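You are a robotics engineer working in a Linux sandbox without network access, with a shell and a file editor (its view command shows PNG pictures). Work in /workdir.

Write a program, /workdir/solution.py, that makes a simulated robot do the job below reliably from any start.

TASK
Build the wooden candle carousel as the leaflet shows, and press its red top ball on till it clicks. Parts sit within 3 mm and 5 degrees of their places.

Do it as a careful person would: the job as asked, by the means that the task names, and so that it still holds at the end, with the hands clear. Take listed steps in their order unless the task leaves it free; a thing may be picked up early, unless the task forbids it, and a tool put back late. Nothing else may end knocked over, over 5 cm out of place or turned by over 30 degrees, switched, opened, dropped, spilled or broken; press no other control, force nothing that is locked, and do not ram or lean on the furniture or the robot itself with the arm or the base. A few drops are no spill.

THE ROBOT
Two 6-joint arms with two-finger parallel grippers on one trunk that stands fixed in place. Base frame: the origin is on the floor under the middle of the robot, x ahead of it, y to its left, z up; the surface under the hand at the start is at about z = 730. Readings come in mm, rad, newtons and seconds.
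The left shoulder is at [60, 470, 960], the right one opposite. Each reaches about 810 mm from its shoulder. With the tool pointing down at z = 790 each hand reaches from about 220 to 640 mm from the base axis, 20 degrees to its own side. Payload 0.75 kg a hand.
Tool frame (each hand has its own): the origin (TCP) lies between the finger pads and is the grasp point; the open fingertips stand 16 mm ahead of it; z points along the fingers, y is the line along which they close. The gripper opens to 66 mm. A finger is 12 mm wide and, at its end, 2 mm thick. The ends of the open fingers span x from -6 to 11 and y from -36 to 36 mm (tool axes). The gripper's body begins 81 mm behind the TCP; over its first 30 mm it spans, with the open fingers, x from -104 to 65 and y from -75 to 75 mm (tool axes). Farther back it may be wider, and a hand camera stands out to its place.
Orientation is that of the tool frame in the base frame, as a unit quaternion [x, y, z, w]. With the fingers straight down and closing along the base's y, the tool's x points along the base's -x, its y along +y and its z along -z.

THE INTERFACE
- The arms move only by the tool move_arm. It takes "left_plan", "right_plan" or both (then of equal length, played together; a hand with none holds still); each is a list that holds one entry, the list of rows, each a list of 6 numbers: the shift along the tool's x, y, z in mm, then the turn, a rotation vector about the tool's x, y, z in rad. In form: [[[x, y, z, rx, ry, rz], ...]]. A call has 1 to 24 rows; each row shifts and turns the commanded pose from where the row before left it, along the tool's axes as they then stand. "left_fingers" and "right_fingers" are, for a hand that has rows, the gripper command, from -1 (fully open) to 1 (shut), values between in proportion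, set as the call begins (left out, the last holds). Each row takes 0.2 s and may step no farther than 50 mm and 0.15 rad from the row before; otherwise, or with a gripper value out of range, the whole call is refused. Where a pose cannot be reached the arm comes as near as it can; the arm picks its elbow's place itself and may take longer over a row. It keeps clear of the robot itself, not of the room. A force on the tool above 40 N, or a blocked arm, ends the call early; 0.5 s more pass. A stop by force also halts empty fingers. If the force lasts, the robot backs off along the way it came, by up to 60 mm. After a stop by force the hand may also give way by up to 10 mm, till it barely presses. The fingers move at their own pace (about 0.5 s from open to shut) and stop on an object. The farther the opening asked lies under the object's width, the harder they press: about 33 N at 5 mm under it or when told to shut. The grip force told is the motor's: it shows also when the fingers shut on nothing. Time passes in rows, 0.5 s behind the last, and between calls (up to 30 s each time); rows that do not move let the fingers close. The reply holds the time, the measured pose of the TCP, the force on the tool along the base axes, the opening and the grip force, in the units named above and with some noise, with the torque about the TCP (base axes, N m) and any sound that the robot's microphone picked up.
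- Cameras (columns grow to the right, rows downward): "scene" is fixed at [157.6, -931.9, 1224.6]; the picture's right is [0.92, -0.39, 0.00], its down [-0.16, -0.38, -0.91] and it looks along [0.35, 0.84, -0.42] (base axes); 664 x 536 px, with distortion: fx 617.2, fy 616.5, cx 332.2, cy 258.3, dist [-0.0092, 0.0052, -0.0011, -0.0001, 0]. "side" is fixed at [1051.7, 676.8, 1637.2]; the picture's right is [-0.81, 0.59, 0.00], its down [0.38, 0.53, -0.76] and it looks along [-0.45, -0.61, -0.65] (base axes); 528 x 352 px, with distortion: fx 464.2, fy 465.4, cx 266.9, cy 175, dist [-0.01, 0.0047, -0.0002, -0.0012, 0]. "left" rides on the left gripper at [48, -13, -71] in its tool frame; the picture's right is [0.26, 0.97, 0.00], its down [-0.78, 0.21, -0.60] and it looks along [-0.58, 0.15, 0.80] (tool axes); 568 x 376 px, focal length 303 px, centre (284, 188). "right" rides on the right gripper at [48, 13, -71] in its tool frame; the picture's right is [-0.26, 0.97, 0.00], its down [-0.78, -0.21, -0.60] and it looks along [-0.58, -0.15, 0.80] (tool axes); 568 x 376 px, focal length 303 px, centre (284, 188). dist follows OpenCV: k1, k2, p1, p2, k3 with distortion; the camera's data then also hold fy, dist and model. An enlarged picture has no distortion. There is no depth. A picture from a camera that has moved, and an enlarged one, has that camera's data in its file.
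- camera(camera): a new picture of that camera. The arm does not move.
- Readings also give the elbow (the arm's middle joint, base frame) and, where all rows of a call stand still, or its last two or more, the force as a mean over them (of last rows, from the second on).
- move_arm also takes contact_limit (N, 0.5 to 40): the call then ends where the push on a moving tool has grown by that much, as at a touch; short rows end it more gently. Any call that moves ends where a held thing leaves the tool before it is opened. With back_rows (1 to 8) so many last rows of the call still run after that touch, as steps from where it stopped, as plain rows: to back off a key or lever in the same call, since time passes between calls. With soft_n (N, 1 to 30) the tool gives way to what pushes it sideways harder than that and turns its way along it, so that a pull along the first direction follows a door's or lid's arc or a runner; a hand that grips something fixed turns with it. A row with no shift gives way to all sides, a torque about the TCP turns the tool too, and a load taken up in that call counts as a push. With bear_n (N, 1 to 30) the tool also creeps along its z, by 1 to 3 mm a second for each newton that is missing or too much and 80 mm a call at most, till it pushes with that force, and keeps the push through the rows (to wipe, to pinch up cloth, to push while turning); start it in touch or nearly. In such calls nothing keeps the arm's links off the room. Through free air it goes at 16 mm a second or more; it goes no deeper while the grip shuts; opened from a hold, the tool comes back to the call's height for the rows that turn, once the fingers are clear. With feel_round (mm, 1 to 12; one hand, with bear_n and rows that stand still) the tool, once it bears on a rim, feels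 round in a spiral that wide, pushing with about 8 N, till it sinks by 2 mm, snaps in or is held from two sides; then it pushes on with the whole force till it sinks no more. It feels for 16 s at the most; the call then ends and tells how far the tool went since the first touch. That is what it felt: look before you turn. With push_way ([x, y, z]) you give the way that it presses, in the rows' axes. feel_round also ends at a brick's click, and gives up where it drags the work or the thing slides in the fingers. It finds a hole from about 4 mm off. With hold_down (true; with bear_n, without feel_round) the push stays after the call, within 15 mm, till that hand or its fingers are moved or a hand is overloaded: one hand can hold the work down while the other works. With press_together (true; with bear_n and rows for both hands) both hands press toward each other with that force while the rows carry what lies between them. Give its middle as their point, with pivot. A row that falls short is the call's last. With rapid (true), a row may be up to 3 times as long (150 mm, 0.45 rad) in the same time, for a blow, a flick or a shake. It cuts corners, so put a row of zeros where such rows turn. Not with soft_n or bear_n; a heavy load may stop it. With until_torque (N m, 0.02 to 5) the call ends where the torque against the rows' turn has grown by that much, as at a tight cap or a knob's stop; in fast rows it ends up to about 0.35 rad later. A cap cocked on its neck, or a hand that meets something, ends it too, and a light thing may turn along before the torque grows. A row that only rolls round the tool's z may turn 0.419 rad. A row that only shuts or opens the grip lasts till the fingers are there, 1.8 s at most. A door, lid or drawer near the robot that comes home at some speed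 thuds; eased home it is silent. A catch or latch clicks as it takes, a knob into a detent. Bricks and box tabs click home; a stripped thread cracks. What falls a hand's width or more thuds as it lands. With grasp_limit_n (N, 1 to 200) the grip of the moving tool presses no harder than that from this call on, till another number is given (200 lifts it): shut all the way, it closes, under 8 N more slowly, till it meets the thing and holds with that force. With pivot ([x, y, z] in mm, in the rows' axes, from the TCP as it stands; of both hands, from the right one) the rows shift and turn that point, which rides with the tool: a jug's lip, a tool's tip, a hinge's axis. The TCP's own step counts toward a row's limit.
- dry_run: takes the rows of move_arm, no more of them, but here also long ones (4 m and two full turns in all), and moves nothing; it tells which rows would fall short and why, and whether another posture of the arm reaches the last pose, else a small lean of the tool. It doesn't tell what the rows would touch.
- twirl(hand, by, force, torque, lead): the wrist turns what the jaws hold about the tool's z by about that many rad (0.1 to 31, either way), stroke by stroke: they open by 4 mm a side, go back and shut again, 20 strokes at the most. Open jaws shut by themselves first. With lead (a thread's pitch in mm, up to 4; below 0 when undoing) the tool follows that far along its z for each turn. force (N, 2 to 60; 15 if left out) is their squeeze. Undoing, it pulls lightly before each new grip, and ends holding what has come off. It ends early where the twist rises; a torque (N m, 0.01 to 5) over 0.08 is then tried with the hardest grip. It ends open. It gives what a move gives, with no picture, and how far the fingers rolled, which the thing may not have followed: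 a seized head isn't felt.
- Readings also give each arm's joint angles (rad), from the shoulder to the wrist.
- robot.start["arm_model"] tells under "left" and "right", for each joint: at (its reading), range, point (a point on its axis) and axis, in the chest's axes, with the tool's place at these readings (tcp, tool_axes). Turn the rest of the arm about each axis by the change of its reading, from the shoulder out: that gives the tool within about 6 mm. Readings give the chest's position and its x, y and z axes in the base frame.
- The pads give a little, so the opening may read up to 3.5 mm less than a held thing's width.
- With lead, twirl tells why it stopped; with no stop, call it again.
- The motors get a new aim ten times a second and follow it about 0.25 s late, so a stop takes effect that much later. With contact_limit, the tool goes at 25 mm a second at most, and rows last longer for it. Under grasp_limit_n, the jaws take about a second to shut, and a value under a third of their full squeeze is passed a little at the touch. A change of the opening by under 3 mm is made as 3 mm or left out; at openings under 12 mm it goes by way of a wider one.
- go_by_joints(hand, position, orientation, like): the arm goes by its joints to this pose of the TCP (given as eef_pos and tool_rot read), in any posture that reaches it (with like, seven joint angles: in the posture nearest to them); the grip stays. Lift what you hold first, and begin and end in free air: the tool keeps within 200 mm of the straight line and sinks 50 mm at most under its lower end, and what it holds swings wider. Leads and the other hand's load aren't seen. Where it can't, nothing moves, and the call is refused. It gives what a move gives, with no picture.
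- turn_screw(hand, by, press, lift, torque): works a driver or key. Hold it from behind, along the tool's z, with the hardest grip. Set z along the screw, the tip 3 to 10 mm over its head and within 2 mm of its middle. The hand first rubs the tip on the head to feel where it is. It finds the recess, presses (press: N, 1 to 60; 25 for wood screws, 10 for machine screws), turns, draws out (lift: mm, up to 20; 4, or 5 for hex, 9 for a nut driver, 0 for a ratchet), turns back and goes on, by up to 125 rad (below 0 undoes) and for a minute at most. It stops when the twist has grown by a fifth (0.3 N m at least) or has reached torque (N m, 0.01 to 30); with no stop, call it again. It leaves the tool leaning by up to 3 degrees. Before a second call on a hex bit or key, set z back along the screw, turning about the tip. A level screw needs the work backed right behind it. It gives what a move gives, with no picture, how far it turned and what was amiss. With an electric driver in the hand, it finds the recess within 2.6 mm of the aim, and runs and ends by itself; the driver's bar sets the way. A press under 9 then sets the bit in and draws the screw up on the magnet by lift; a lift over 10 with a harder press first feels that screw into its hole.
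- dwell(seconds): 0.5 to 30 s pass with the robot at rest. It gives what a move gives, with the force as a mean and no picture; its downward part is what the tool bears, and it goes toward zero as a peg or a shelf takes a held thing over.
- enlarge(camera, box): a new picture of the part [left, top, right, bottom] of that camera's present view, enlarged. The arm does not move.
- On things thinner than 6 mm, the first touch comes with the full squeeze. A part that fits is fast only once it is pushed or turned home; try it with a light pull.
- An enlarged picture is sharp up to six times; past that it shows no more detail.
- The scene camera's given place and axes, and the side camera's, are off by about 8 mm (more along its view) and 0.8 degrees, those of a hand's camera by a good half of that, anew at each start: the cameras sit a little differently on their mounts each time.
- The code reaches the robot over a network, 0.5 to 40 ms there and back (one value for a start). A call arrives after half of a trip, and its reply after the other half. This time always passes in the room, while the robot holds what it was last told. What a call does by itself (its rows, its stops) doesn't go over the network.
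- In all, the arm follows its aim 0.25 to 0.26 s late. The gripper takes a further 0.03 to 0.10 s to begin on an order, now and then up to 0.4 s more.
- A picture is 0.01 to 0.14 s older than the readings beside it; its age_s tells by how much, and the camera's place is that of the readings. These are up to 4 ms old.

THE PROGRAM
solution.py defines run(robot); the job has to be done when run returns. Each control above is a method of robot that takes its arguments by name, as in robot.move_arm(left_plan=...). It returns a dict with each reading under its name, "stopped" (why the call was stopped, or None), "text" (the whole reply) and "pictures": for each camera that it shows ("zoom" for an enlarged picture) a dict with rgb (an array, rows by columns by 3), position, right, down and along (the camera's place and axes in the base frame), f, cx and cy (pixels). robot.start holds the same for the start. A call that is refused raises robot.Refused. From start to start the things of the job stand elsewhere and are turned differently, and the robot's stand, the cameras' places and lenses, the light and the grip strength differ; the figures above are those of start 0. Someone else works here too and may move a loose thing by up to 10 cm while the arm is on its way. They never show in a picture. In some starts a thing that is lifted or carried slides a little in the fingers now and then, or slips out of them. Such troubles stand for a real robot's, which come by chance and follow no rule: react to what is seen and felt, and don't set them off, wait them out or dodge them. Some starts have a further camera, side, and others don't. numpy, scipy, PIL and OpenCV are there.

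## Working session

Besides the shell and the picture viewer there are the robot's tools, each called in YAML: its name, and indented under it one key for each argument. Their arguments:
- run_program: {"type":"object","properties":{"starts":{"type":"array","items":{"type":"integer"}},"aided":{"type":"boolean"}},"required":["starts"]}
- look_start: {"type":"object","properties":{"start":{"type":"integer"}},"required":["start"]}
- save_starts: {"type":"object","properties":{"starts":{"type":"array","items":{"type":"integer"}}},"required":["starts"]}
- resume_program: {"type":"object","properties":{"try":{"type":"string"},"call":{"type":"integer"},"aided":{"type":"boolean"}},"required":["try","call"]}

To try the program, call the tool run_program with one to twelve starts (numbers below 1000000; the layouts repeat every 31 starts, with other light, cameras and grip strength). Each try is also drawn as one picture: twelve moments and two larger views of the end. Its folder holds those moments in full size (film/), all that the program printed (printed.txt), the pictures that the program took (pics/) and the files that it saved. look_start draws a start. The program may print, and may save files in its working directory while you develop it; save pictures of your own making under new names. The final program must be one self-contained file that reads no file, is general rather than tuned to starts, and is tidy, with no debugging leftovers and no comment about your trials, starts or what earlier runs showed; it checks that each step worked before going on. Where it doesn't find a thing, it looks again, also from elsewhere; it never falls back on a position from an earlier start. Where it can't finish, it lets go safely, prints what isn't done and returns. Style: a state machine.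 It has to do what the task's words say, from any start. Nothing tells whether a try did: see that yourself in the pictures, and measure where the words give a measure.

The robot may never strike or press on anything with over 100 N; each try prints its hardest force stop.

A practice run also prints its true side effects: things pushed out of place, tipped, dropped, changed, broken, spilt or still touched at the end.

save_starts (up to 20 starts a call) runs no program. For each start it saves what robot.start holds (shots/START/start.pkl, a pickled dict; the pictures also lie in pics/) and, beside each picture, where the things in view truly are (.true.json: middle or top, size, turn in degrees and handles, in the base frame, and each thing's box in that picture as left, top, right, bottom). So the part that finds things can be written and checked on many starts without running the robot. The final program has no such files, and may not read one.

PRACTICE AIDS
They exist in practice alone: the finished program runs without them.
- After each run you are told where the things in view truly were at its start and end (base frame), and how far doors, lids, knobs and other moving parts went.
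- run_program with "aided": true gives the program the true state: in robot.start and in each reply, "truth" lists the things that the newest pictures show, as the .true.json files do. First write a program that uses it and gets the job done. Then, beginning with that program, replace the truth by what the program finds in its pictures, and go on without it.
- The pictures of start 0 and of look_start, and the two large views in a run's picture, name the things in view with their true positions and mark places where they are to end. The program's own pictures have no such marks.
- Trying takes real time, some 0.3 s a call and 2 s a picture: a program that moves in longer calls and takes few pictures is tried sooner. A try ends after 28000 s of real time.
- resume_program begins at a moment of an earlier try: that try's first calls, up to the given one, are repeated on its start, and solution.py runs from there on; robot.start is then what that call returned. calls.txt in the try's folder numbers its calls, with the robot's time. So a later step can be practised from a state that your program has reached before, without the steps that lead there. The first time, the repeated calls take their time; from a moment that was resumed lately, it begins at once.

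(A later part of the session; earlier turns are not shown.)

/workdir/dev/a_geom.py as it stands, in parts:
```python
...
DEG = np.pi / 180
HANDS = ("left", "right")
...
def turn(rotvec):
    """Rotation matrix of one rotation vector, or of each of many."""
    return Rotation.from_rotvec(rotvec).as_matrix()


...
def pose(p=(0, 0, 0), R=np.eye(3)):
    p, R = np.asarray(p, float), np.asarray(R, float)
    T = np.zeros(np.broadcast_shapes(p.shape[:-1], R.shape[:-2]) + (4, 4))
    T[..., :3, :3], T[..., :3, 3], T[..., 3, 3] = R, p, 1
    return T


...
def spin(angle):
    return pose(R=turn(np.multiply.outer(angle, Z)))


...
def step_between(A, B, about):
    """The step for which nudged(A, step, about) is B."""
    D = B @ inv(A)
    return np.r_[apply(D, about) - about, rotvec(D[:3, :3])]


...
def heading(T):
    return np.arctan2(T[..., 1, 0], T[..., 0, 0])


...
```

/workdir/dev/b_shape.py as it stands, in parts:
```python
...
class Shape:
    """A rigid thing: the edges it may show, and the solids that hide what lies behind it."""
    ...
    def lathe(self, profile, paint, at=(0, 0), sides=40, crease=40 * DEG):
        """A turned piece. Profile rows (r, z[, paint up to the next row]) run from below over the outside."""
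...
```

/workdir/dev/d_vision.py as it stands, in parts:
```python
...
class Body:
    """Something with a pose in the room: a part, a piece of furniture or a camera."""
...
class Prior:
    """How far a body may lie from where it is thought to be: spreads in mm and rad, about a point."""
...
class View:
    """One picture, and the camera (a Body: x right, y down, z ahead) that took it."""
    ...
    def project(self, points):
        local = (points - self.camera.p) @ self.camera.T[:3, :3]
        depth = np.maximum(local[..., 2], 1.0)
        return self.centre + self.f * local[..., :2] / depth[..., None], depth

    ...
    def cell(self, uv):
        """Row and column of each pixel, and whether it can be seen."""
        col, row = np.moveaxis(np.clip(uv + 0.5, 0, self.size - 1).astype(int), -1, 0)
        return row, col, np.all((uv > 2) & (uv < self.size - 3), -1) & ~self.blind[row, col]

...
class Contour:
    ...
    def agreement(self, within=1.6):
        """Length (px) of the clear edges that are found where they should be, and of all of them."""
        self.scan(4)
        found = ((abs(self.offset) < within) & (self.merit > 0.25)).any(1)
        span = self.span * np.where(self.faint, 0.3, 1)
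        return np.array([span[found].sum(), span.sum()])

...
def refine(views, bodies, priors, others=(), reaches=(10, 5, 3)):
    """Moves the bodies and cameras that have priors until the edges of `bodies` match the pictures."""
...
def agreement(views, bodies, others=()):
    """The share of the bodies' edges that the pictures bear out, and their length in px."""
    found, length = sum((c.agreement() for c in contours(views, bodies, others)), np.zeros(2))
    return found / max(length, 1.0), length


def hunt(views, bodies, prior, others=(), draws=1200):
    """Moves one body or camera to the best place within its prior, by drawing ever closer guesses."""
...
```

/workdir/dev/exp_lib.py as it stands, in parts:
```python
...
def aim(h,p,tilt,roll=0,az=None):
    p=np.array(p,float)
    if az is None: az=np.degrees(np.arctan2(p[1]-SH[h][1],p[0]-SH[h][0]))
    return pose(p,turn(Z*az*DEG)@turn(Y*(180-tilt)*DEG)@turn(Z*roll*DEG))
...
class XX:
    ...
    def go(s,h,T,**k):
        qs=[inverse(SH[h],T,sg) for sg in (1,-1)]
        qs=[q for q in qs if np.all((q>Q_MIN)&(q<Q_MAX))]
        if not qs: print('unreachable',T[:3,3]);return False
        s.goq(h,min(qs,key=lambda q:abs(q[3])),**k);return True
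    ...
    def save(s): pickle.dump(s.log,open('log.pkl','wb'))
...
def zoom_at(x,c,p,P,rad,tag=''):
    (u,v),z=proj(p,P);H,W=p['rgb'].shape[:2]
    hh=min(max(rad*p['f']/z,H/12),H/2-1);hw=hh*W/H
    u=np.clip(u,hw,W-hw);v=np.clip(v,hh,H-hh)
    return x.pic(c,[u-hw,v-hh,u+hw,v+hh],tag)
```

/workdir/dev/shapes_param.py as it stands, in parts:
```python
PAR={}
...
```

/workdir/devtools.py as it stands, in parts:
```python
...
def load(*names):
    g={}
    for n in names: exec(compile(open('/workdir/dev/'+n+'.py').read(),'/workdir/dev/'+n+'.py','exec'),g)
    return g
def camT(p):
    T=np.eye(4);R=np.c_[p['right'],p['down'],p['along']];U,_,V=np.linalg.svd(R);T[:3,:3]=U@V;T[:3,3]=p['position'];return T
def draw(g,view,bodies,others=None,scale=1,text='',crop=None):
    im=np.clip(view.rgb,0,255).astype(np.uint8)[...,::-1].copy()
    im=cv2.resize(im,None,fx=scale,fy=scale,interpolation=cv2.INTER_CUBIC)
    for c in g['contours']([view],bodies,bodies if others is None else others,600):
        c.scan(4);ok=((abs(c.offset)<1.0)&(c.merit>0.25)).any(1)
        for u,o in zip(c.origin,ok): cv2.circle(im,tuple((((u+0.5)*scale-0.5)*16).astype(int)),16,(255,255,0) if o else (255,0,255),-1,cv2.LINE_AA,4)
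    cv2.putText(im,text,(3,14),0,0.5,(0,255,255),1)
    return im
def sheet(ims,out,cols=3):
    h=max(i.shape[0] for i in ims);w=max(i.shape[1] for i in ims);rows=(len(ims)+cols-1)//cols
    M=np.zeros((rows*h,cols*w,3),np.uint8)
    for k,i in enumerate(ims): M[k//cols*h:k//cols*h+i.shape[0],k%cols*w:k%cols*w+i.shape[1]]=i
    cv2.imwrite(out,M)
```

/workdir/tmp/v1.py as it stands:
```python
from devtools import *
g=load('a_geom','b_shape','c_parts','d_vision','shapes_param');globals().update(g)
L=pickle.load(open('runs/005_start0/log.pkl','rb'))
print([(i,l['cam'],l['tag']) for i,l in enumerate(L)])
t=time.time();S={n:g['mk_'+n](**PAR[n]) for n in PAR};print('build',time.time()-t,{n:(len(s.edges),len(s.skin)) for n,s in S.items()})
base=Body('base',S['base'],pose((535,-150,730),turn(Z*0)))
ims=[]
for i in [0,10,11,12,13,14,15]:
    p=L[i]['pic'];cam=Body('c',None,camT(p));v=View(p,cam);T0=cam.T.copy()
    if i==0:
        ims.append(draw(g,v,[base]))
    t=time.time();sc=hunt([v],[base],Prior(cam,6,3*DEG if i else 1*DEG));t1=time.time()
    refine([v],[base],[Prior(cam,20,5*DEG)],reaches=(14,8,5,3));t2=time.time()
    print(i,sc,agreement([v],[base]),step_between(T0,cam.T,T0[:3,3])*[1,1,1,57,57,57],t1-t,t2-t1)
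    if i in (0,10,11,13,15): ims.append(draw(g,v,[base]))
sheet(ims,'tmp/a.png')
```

View /workdir/tmp/a.png

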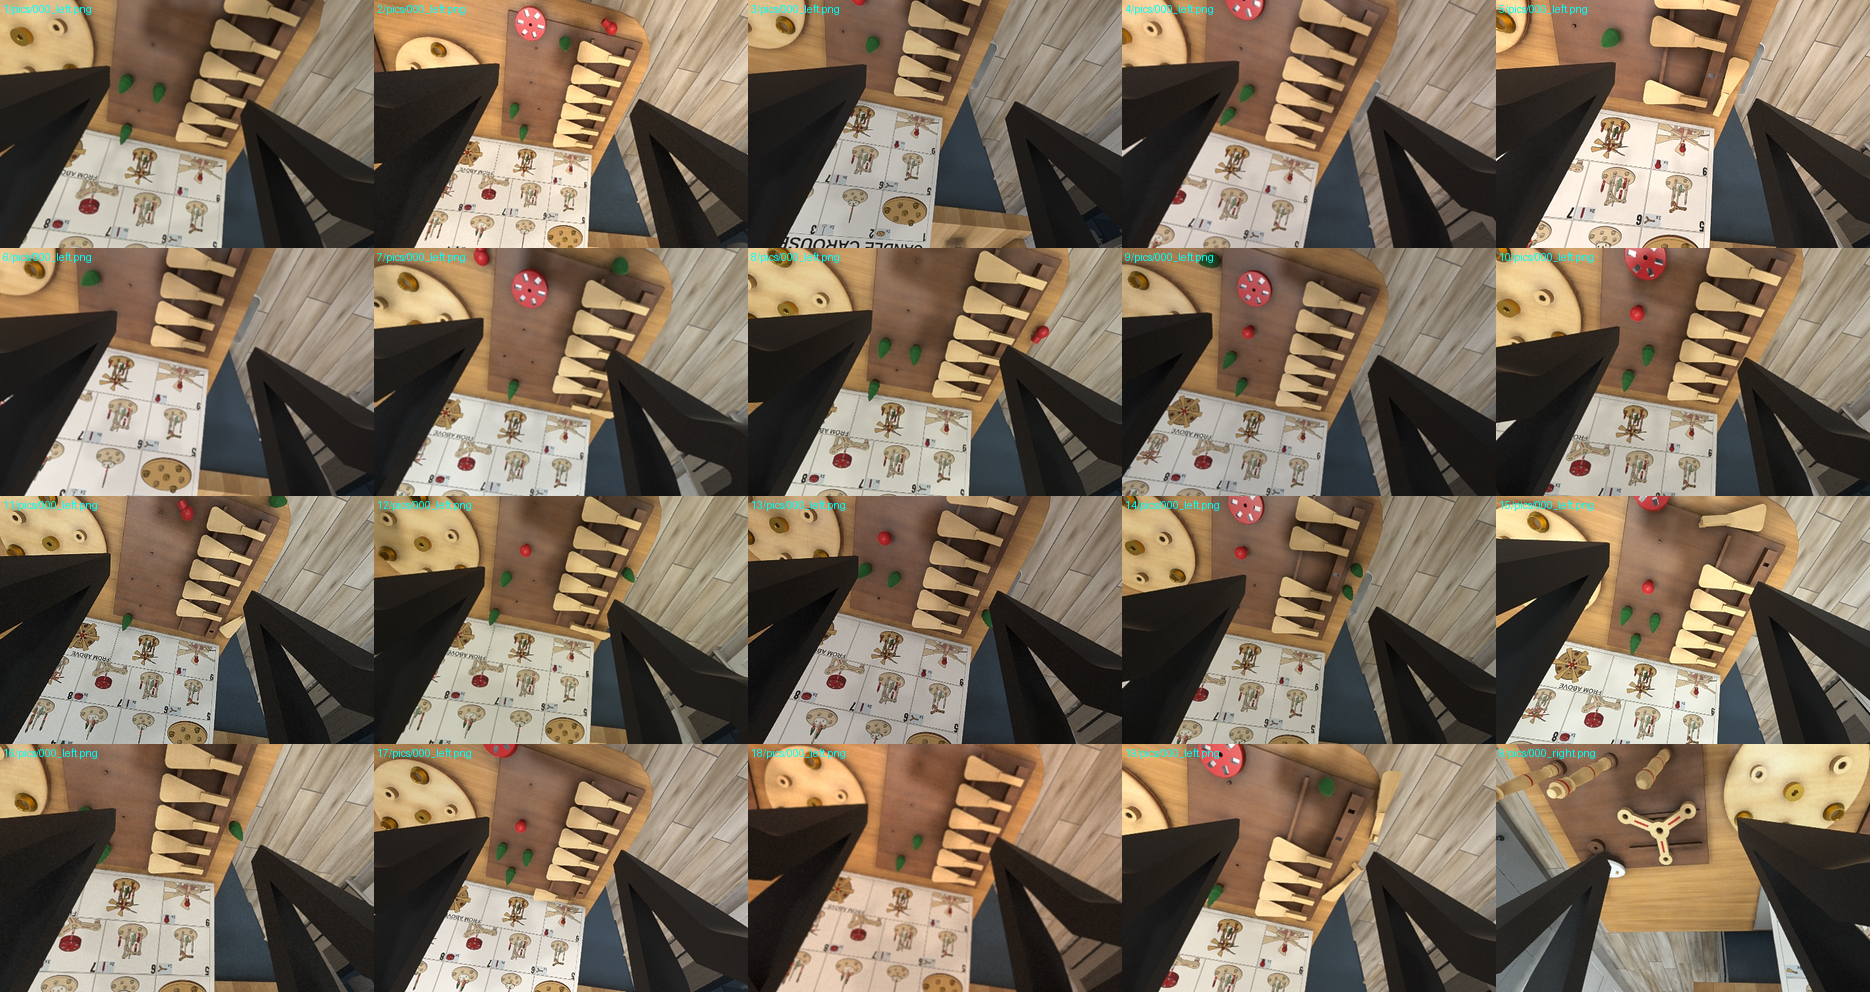

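```bash
cd /workdir; echo $PYTHONPATH; printf '#!/bin/bash\ncd /workdir; OMP_NUM_THREADS=1 OPENBLAS_NUM_THREADS=1 PYTHONPATH=$PYTHONPATH:/workdir exec python3 "$@"\n' > py; chmod +x py; ./py tmp/v1.py
```

```text
[(0, 'scene', 'scene'), (1, 'scene', 'scene'), (2, 'scene', 'scene'), (3, 'scene', 'scene'), (4, 'scene', 'scene'), (5, 'scene', 'scene'), (6, 'scene', 'scene'), (7, 'scene', 'scene'), (8, 'scene', 'scene'), (9, 'scene', 'scene'), (10, 'right', 'base'), (11, 'right', 'base'), (12, 'right', 'base'), (13, 'right', 'base'), (14, 'right', 'base'), (15, 'right', 'base'), (16, 'right', 'frame'), (17, 'right', 'frame'), (18, 'right', 'turntable'), (19, 'right', 'turntable'), (20, 'right', 'posts'), (21, 'right', 'posts'), (22, 'scene', 'grip'), (23, 'scene', 'grip'), (24, 'right', 'open'), (25, 'scene', 'grip'), (26, 'right', 'half'), (27, 'right', 'shut'), (28, 'scene', 'grip'), (29, 'scene', 'grip'), (30, 'left', 'hub'), (31, 'left', 'hub'), (32, 'left', 'vane'), (33, 'left', 'vane'), (34, 'left', 'vane'), (35, 'left', 'vane'), (36, 'left', 'vane'), (37, 'left', 'vane')]
build 0.21195316314697266 {'base': (7920, 4660), 'turntable': (6568, 1138), 'candle': (1920, 187), 'tree': (2480, 198), 'hub': (2110, 502), 'ball': (1960, 141), 'frame': (3490, 1022), 'vane': (1475, 631)}
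0 0.392023894141853 (np.float64(0.4490416793428657), np.float64(4034.215711534967)) [-19.024 -10.633  -4.313   0.415   0.179  -1.184] 0.18302226066589355 0.021748781204223633
10 0.710844713758241 (np.float64(0.7047181798496703), np.float64(1168.1583800367039)) [-6.522 -1.403 -4.191  0.399 -1.382  0.427] 0.09003257751464844 0.020328044891357422
11 0.6608846606324623 (np.float64(0.648852752655423), np.float64(1919.1413671161365)) [-6.658 -1.564 -4.248  0.471 -1.394  0.314] 0.10378575325012207 0.022247791290283203
12 0.5984869570007307 (np.float64(0.5527036422050254), np.float64(1377.037451029465)) [-0.845 -1.371 -1.04   0.349 -0.147  0.332] 0.09055590629577637 0.023215532302856445
13 0.5467269040644169 (np.float64(0.5201063856746422), np.float64(2186.7414405801183)) [-0.774 -0.687 -1.058  0.38  -0.109  0.141] 0.1124417781829834 0.023237943649291992
14 0.6319834470215537 (np.float64(0.6375679347826085), np.float64(1570.6677827888573)) [-1.6   -1.254 -1.052 -0.359 -0.658 -0.348] 0.09294342994689941 0.022919178009033203
15 0.5797799134580336 (np.float64(0.5899695018637751), np.float64(2161.136529911722)) [-0.551 -2.616 -1.262 -0.054 -0.441 -0.401] 0.10834908485412598 0.027712106704711914
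```

View /workdir/tmp/a.png

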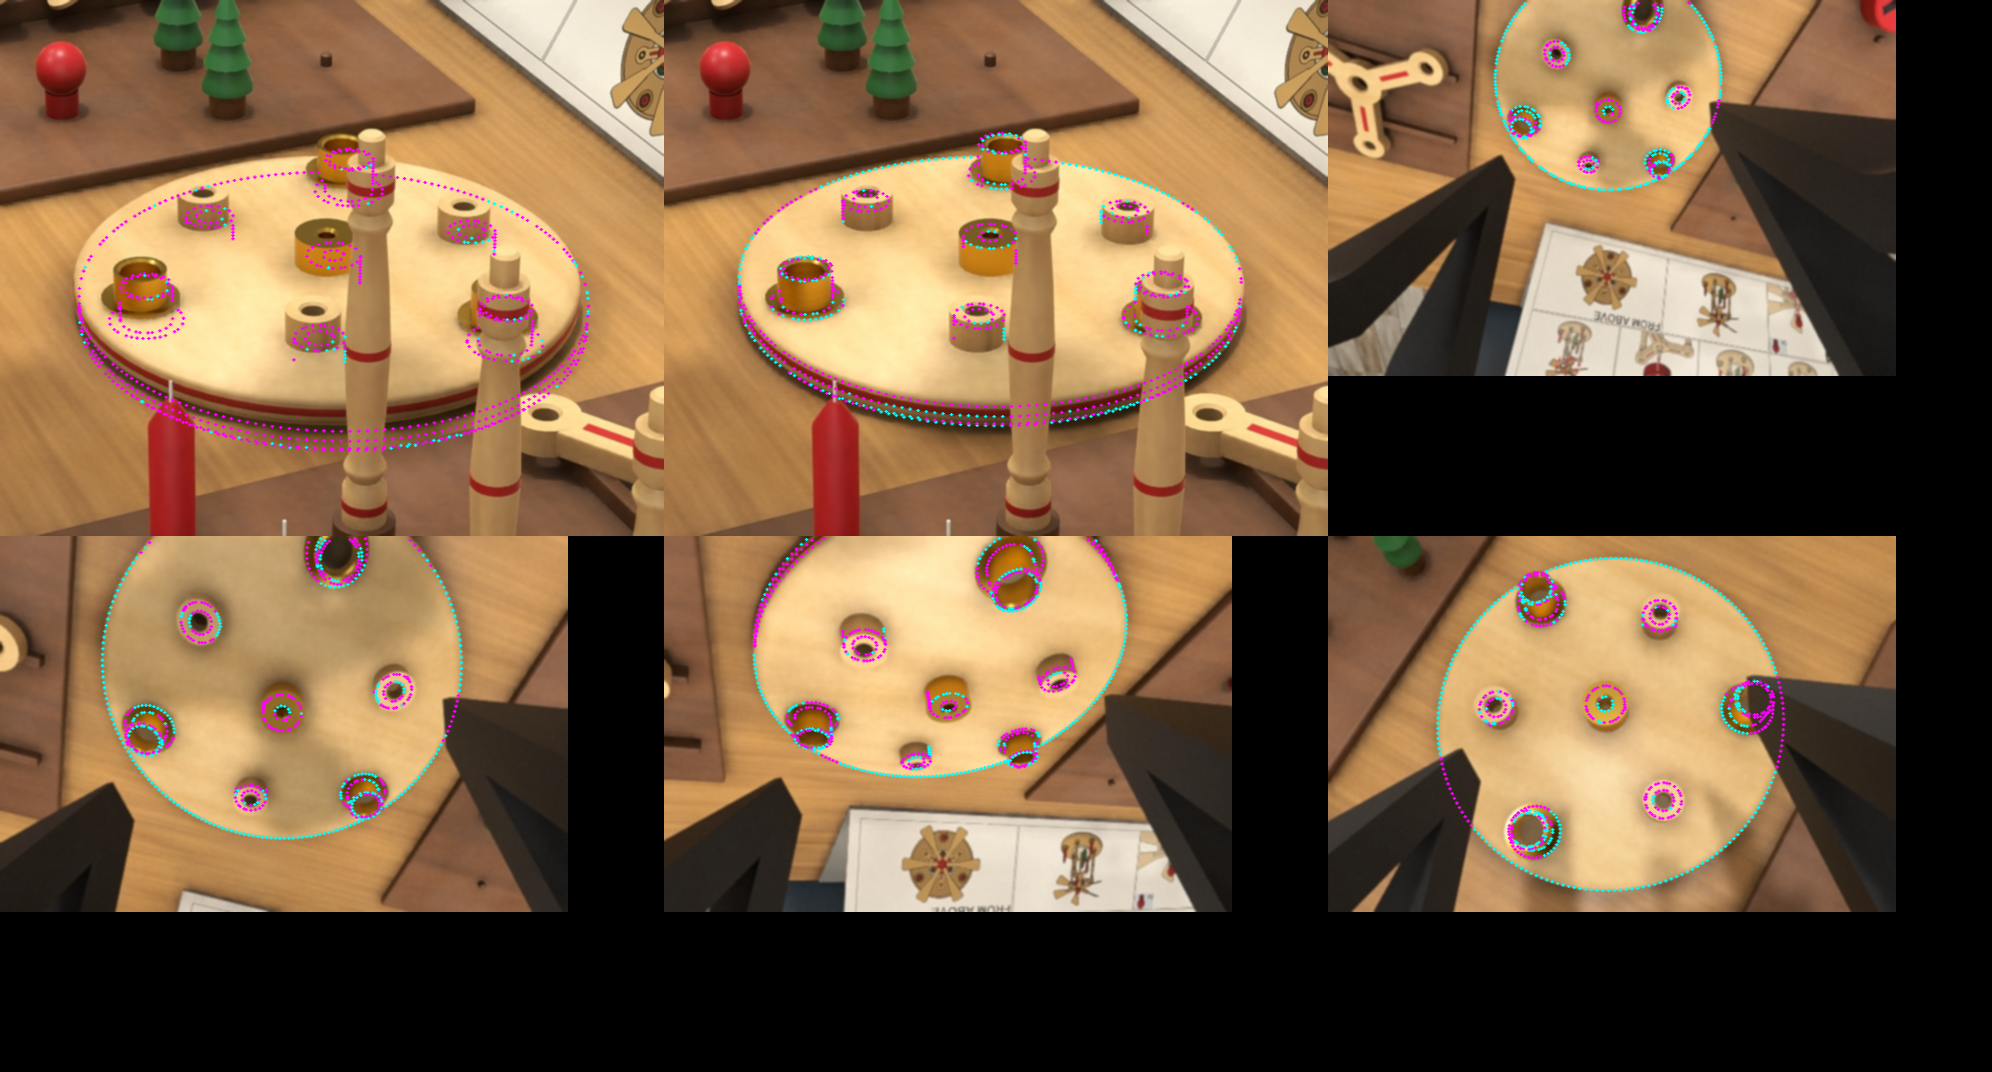

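```bash
cd /workdir; cat > dev/t6.py <<'E'
def run(robot):
    x=XX(robot);tr=robot.start['truth']
    pickle.dump(tr,open('truth.pkl','wb'))
    for h in HANDS: x.go(h,aim(h,[330,330 if h=='left' else -330,1130],20),quiet=True)
    for c in ('scene','side'):
        p=robot.start['pictures'][c]
        B=np.array(tr[0]['centre'])
        zoom_at(x,c,p,B,85,'base')
        for d in [(-55,0,0),(55,0,0),(0,-60,0),(0,60,0)][:4 if c=='scene' else 0]: zoom_at(x,c,p,B+d,30,'base')
        for t in tr[1:]:
            if c=='side' and t['name'][-4:] in ('post','ndle','tree'): continue
            zoom_at(x,c,p,t['centre'],max(t['size'])*0.55,t['name'])
            if c=='scene' and t['size'][2]>100:
                for dz in (-0.35,0.35): zoom_at(x,c,p,np.array(t['centre'])+Z*dz*t['size'][2],30,t['name'])
        zoom_at(x,c,p,B+[-35,180,10],30,'ball')
        zoom_at(x,c,p,B+[0,-260,0],200,'tray');zoom_at(x,c,p,B+[0,260,0],200,'tray');zoom_at(x,c,p,B+[220,220,100],260,'leaflet');zoom_at(x,c,p,B,900,'all')
    x.save()
E
cat dev/a_geom.py dev/exp_lib.py dev/t6.py > solution.py
```

```text
(no output)
```

run_program:
  starts: [0,14,15,19]
  aided: true

```text
start 0: the program ran to its end; ended at 5 s after 47 calls; force stops 0; side effects: none; picture: runs/008_start0/film.png
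truly, at the start (base frame, mm): carousel base middle [535.0, -150.0, 744.0], turned -90.0 degrees; carousel turntable middle [607.0, -468.0, 829.0], turned -90.0 degrees; little fir tree middle [560.0, 57.0, 767.0], turned -90.0 degrees; turned post middle [471.0, -314.0, 811.0], turned -90.0 degrees; small red candle middle [406.0, -314.0, 773.0], turned -90.0 degrees; little fir tree middle [560.0, 2.0, 767.0], turned -90.0 degrees; turned post middle [471.0, -394.0, 811.0], turned -90.0 degrees; small red candle middle [406.0, -394.0, 773.0], turned -90.0 degrees; little fir tree middle [663.0, 241.0, 759.0], turned -114.0 degrees; turned post middle [472.0, -474.0, 811.0], turned -90.0 degrees; small red candle middle [407.0, -474.0, 773.0], turned -90.0 degrees; three-armed top frame middle [593.0, -341.0, 751.0], turned -90.0 degrees; vane hub middle [388.0, 18.0, 747.0], turned 85.0 degrees; wooden vane middle [354.0, 141.0, 738.0], turned -96.0 degrees; wooden vane middle [446.0, 160.0, 756.0], turned -90.0 degrees; wooden vane middle [492.0, 160.0, 756.0], turned -90.0 degrees
truly, at the end (base frame, mm): carousel base middle [535.0, -150.0, 744.0], turned -90.0 degrees; carousel turntable middle [607.0, -468.0, 829.0], turned -90.0 degrees; little fir tree middle [560.0, 57.0, 767.0], turned -90.0 degrees; turned post middle [471.0, -314.0, 811.0], turned -90.0 degrees; small red candle middle [406.0, -314.0, 773.0], turned -90.0 degrees; little fir tree middle [560.0, 2.0, 767.0], turned -90.0 degrees; turned post middle [471.0, -394.0, 811.0], turned -90.0 degrees; small red candle middle [406.0, -394.0, 773.0], turned -90.0 degrees; little fir tree middle [663.0, 241.0, 759.0], turned -114.0 degrees; turned post middle [472.0, -474.0, 811.0], turned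 -90.0 degrees; small red candle middle [407.0, -474.0, 773.0], turned -90.0 degrees; three-armed top frame middle [593.0, -341.0, 751.0], turned -90.0 degrees; vane hub middle [388.0, 18.0, 747.0], turned 85.0 degrees; wooden vane middle [354.0, 141.0, 738.0], turned -96.0 degrees; wooden vane middle [446.0, 160.0, 756.0], turned -90.0 degrees; wooden vane middle [492.0, 160.0, 756.0], turned -90.0 degrees

start 14: the program ran to its end; ended at 5 s after 47 calls; force stops 0; side effects: none; picture: runs/008_start14/film.png
truly, at the start (base frame, mm): carousel base middle [485.0, 0.0, 744.0], turned -90.0 degrees; carousel turntable middle [667.0, -257.0, 820.0], turned -174.0 degrees; little fir tree middle [424.0, 393.0, 759.0], turned 158.0 degrees; turned post middle [420.0, -172.0, 811.0], turned -90.0 degrees; small red candle middle [355.0, -172.0, 773.0], turned -90.0 degrees; little fir tree middle [471.0, 393.0, 759.0], turned -82.0 degrees; turned post middle [420.0, -252.0, 811.0], turned -90.0 degrees; small red candle middle [355.0, -252.0, 773.0], turned -90.0 degrees; little fir tree middle [615.0, 111.0, 759.0], turned 88.0 degrees; turned post middle [420.0, -332.0, 811.0], turned -90.0 degrees; small red candle middle [355.0, -332.0, 773.0], turned -90.0 degrees; three-armed top frame middle [542.0, -200.0, 751.0], turned -90.0 degrees; vane hub middle [370.0, 180.0, 747.0], turned -90.0 degrees; wooden vane middle [350.0, 310.0, 756.0], turned -90.0 degrees; wooden vane middle [396.0, 310.0, 756.0], turned -90.0 degrees; wooden vane middle [300.0, 138.0, 737.0], turned -88.0 degrees
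truly, at the end (base frame, mm): carousel base middle [485.0, 0.0, 744.0], turned -90.0 degrees; carousel turntable middle [667.0, -257.0, 820.0], turned -174.0 degrees; little fir tree middle [424.0, 393.0, 759.0], turned 158.0 degrees; turned post middle [420.0, -172.0, 811.0], turned -90.0 degrees; small red candle middle [355.0, -172.0, 773.0], turned -90.0 degrees; little fir tree middle [471.0, 393.0, 759.0], turned -82.0 degrees; turned post middle [420.0, -252.0, 811.0], turned -90.0 degrees; small red candle middle [355.0, -252.0, 773.0], turned -90.0 degrees; little fir tree middle [615.0, 111.0, 759.0], turned 88.0 degrees; turned post middle [420.0, -332.0, 811.0], turned -90.0 degrees; small red candle middle [355.0, -332.0, 773.0], turned -90.0 degrees; three-armed top frame middle [542.0, -200.0, 751.0], turned -90.0 degrees; vane hub middle [370.0, 180.0, 747.0], turned -90.0 degrees; wooden vane middle [350.0, 310.0, 756.0], turned -90.0 degrees; wooden vane middle [396.0, 310.0, 756.0], turned -90.0 degrees; wooden vane middle [300.0, 138.0, 737.0], turned -88.0 degrees

start 15: the program ran to its end; ended at 5 s after 47 calls; force stops 0; side effects: none; picture: runs/008_start15/film.png
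truly, at the start (base frame, mm): carousel base middle [485.0, -100.0, 744.0], turned -90.0 degrees; carousel turntable middle [613.0, -422.0, 828.0], turned -168.0 degrees; little fir tree middle [523.0, 104.0, 767.0], turned -90.0 degrees; turned post middle [420.0, -272.0, 811.0], turned -90.0 degrees; small red candle middle [355.0, -272.0, 773.0], turned -90.0 degrees; little fir tree middle [523.0, 49.0, 767.0], turned -90.0 degrees; turned post middle [420.0, -352.0, 811.0], turned -90.0 degrees; small red candle middle [355.0, -352.0, 773.0], turned -90.0 degrees; little fir tree middle [583.0, 78.0, 767.0], turned -90.0 degrees; turned post middle [420.0, -432.0, 811.0], turned -90.0 degrees; small red candle middle [355.0, -432.0, 773.0], turned -90.0 degrees; three-armed top frame middle [542.0, -300.0, 751.0], turned -90.0 degrees; vane hub middle [318.0, 48.0, 745.0], turned 34.0 degrees; wooden vane middle [319.0, 176.0, 740.0], turned 109.0 degrees; wooden vane middle [408.0, 207.0, 756.0], turned -90.0 degrees; wooden vane middle [454.0, 207.0, 756.0], turned -90.0 degrees
truly, at the end (base frame, mm): carousel base middle [485.0, -100.0, 744.0], turned -90.0 degrees; carousel turntable middle [613.0, -422.0, 828.0], turned -168.0 degrees; little fir tree middle [523.0, 104.0, 767.0], turned -90.0 degrees; turned post middle [420.0, -272.0, 811.0], turned -90.0 degrees; small red candle middle [355.0, -272.0, 773.0], turned -90.0 degrees; little fir tree middle [523.0, 49.0, 767.0], turned -90.0 degrees; turned post middle [420.0, -352.0, 811.0], turned -90.0 degrees; small red candle middle [355.0, -352.0, 773.0], turned -90.0 degrees; little fir tree middle [583.0, 78.0, 767.0], turned -90.0 degrees; turned post middle [420.0, -432.0, 811.0],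 turned -90.0 degrees; small red candle middle [355.0, -432.0, 773.0], turned -90.0 degrees; three-armed top frame middle [542.0, -300.0, 751.0], turned -90.0 degrees; vane hub middle [318.0, 48.0, 745.0], turned 34.0 degrees; wooden vane middle [319.0, 176.0, 740.0], turned 109.0 degrees; wooden vane middle [408.0, 207.0, 756.0], turned -90.0 degrees; wooden vane middle [454.0, 207.0, 756.0], turned -90.0 degrees

start 19: the program ran to its end; ended at 6 s after 47 calls; force stops 0; side effects: none; picture: runs/008_start19/film.png
truly, at the start (base frame, mm): carousel base middle [535.0, -100.0, 744.0], turned -90.0 degrees; carousel turntable middle [605.0, -427.0, 829.0], turned -90.0 degrees; little fir tree middle [379.0, 210.0, 767.0], turned -72.0 degrees; turned post middle [470.0, -272.0, 811.0], turned -90.0 degrees; small red candle middle [405.0, -272.0, 773.0], turned -90.0 degrees; little fir tree middle [560.0, 52.0, 767.0], turned -90.0 degrees; turned post middle [470.0, -352.0, 811.0], turned -90.0 degrees; small red candle middle [405.0, -352.0, 773.0], turned -90.0 degrees; little fir tree middle [620.0, 80.0, 767.0], turned -90.0 degrees; turned post middle [470.0, -432.0, 811.0], turned -90.0 degrees; small red candle middle [405.0, -432.0, 773.0], turned -90.0 degrees; three-armed top frame middle [592.0, -300.0, 751.0], turned -90.0 degrees; vane hub middle [385.0, 71.0, 747.0], turned -155.0 degrees; wooden vane middle [385.0, 305.0, 738.0], turned -169.0 degrees; wooden vane middle [541.0, 306.0, 738.0], turned -14.0 degrees; wooden vane middle [492.0, 210.0, 756.0], turned -90.0 degrees
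truly, at the end (base frame, mm): carousel base middle [535.0, -100.0, 744.0], turned -90.0 degrees; carousel turntable middle [605.0, -427.0, 829.0], turned -90.0 degrees; little fir tree middle [379.0, 210.0, 767.0], turned -72.0 degrees; turned post middle [470.0, -272.0, 811.0], turned -90.0 degrees; small red candle middle [405.0, -272.0, 773.0], turned -90.0 degrees; little fir tree middle [560.0, 52.0, 767.0], turned -90.0 degrees; turned post middle [470.0, -352.0, 811.0], turned -90.0 degrees; small red candle middle [405.0, -352.0, 773.0], turned -90.0 degrees; little fir tree middle [620.0, 80.0, 767.0], turned -90.0 degrees; turned post middle [470.0, -432.0, 811.0], turned -90.0 degrees; small red candle middle [405.0, -432.0, 773.0], turned -90.0 degrees; three-armed top frame middle [592.0, -300.0, 751.0], turned -90.0 degrees; vane hub middle [385.0, 71.0, 747.0], turned -155.0 degrees; wooden vane middle [385.0, 305.0, 738.0], turned -169.0 degrees; wooden vane middle [541.0, 306.0, 738.0], turned -14.0 degrees; wooden vane middle [492.0, 210.0, 756.0], turned -90.0 degrees
```

```bash
cd /workdir; df -h /workdir | tail -1; du -sh runs
```

```text
/dev/vda        252G  1.9G   80G   3% /
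404M	runs
```

```bash
cd /workdir; cat >> dev/shapes_param.py <<'E'
PAR['post']=dict(gr=4,z0=9,R=7,b0=13,b1=16,z1=21,n1=5,zn=23.5,zb=27,rb=6.8,zs=31,rs=5,zm=72,rm=7,m0=70.5,rq=6.3,H=144)
def mk_post(gr,z0,R,b0,b1,z1,n1,zn,zb,rb,zs,rs,zm,rm,m0,rq,H):
    low=[(0,0),(gr-1,0),(gr,1),(gr,z0),(R,z0),(R,b0),(R,b1),(R,z1),(n1,zn),(rb,zb),(rs,zs),(rq,(zs+m0)/2),(rm,m0)]
    prof=low+[(r,H-z) for r,z in low[::-1]]
    for i in (5,12,19): prof[i]+=(RED,)
    return Shape().lathe(prof,WOOD,sides=32,crease=60*DEG).done()
E
cat > geomfit.py <<'E'
from devtools import *
g=load('a_geom','b_shape','c_parts','d_vision','shapes_param');globals().update(g)
import json
if os.path.exists('tmp/par.json'):
    for n,d in json.load(open('tmp/par.json')).items():
        if n in PAR and set(d)==set(PAR[n]): PAR[n].update(d)
S={n:g['mk_'+n](**PAR[n]) for n in PAR}
NAME={'carousel base':'base','carousel turntable':'turntable','little fir tree':'tree','turned post':'post','small red candle':'candle','three-armed top frame':'frame','vane hub':'hub','wooden vane':'vane'}
def scene(st):
    d=f'runs/008_start{st}';L=pickle.load(open(d+'/log.pkl','rb'));tr=pickle.load(open(d+'/truth.pkl','rb'))
    bodies=[]
    for t in tr:
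        n=NAME[t['name']]
        if t['tilt']>2: continue
        yaw=(t['yaw']+90)*DEG;c=np.array(t['centre']);p=np.r_[c[:2],t['foot_top_z'][0]]
        if n=='frame': p[0]+=14.5;yaw=np.pi;p[0]-=29;yaw=0
        if n=='vane': yaw=-np.pi/2;p=c+[0,45.5,-3]
        b=Body(n,S[n],pose(p,turn(Z*yaw)));b.T0=b.T.copy();bodies.append(b)
    if st in(0,14,15,19):
        B=bodies[0].p;b=Body('ball',S['ball'],pose([B[0]-35,B[1]+180,738]));b.T0=b.T.copy();bodies.append(b)
    cams={c:Body(c,None,camT([l for l in L if l['cam']==c][0]['pic'])) for c in('scene','side')}
    views=[]
    for l in L:
        if l['tag'] in('tray','leaflet','all'): 
            views.append((l['tag'],l['pic'],cams[l['cam']]));continue
        views.append((NAME.get(l['tag'],l['tag']),l['pic'],cams[l['cam']]))
    return bodies,cams,views
E
cat > tmp/v2.py <<'E'
from geomfit import *
ims=[];out={}
for st in (0,14,15,19):
    bodies,cams,vs=scene(st);base=bodies[0]
    for c,cam in cams.items():
        V=[(t,View(p,k)) for t,p,k in vs if k is cam and t not in('leaflet','all')];T0=cam.T.copy()
        hunt([V[0][1]],[base],Prior(cam,6,0.8*DEG));refine([V[0][1]],[base],[Prior(cam,6,0.8*DEG,T=T0)],bodies)
        use=[b for b in bodies if b.name in('base','candle','tree','post','hub','turntable')]
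        W=[v for t,v in V if t=='tray']
        hunt(W,use,Prior(cam,6,0.4*DEG,about=base.p))
        refine(W+[V[0][1]],use,[Prior(cam,8,0.8*DEG,T=T0)],bodies,reaches=(10,6,4,3))
        print(st,c,step_between(T0,cam.T,T0[:3,3])*[1,1,1,57,57,57],agreement(W,use,bodies))
    V=[(t,View(p,k)) for t,p,k in vs if t not in('leaflet','all')]
    for b in bodies[1:]:
        W=[v for t,v in V if t==b.name and v.cell(v.project(b.middle)[0])[2]]
        if b.name in('frame','turntable','hub','vane','ball'):
            T=b.T.copy();res=[]
            for a in {'frame':[0,60],'turntable':[0,30,60,90],'hub':[0,30]}.get(b.name,[0]):
                b.T=T@spin(a*DEG)
                if b.name=='frame' and a: b.T[0,3]+=29
                res.append((hunt(W,[b],Prior(b,[5,5,1] if b.name!='ball' else [12,12,1],[.005,.005,.03]),bodies),a,b.T.copy()))
            sc,a,b.T=max(res,key=lambda r:r[0]);print(b.name,a,round(sc,2),b.p-base.p,heading(b.T)/DEG);b.T0=b.T.copy()
        refine(W,[b],[Prior(b,0.7,0.02)],bodies)
    out[st]=([(b.T,b.T0) for b in bodies],{c:k.T for c,k in cams.items()})
    if st==0:
        done=set()
        for t,v in V:
            if t not in done and t not in('tray','base') and v.camera.name=='scene': done.add(t);ims.append(draw(g,v,bodies))
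        ims.append(draw(g,[v for t,v in V if t=='post'][2],bodies))
pickle.dump(out,open('tmp/poses.pkl','wb'))
sheet(ims,'tmp/a.png')
E
./py tmp/v2.py
```

```text
0 scene [-2.343 -8.38  -6.226  0.275  0.216 -0.27 ] (np.float64(0.5470790836626073), np.float64(9281.358354639407))
0 side [ 3.056 -0.555 -1.603  0.119  0.099  0.13 ] (np.float64(0.5676299657670569), np.float64(5024.399999999999))
turntable 60 0.78 [  72.21  -318.25    10.118] 59.95179356467411
frame 0 0.77 [  42.691 -191.772   15.678] 0.5257068199347197
hub 30 0.71 [-146.893  167.752    7.836] -154.7621931786145
vane 0 0.56 [-87.954 356.468  24.595] -89.6476223760029
vane 0 0.57 [-42.451 356.489  23.781] -89.81494371863478
ball 0 0.49 [-38.776 181.428   8.753] -0.5920482010216216
14 scene [ 3.851  2.828  5.401 -0.067  0.606  0.251] (np.float64(0.5269187077371125), np.float64(10060.014564067056))
14 side [ 1.655  1.804 -6.198  0.062  0.726 -0.066] (np.float64(0.5685815787193484), np.float64(4616.4))
turntable 60 0.76 [ 182.289 -257.2      0.728] -25.57690989124967
frame 0 0.7 [  41.461 -200.192   15.524] -0.3360180883571422
hub 30 0.77 [-114.858  180.211    8.218] 30.444228397234795
vane 0 0.48 [-134.941  356.463   23.712] -90.20822386411326
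vane 0 0.48 [-88.542 356.243  23.588] -90.39756244844932
ball 0 0.43 [-39.415 180.321   7.824] -1.171931038878479
15 scene [  4.652 -16.736   2.452   0.37    0.613  -0.017] (np.float64(0.5614568488359212), np.float64(8478.16589931744))
15 side [ 0.823 -4.099 -0.062  0.533 -0.154 -0.129] (np.float64(0.593629645050484), np.float64(3842.7999999999997))
turntable 60 0.8 [ 127.976 -322.227    8.644] -18.188498937145567
frame 0 0.72 [  41.902 -200.103   16.126] 0.04593212188200573
vane 0 0.61 [-77.72  351.213  23.876] -89.71231227384276
vane 0 0.6 [-30.86  351.443  23.872] -90.47964507908887
ball 0 0.57 [-26.854 175.575  10.035] -1.5630637159079614
19 scene [-3.791  2.318 -0.338 -0.433  0.026 -1.223] (np.float64(0.5427781747945676), np.float64(9651.085383464128))
19 side [ 6.306 -0.649  7.083 -0.264  0.036 -0.111] (np.float64(0.5698485621915945), np.float64(4701.599999999999))
turntable 60 0.8 [  70.295 -327.568    9.141] 60.420687016340075
frame 0 0.73 [  41.904 -201.364   15.01 ] 0.3493736353531084
hub 30 0.75 [-150.311  170.914    8.193] -35.86857239585421
vane 0 0.49 [-42.365 356.657  23.137] -90.3373147897767
ball 0 0.42 [-39.22  180.719   7.974] 0.35575754873353244
```

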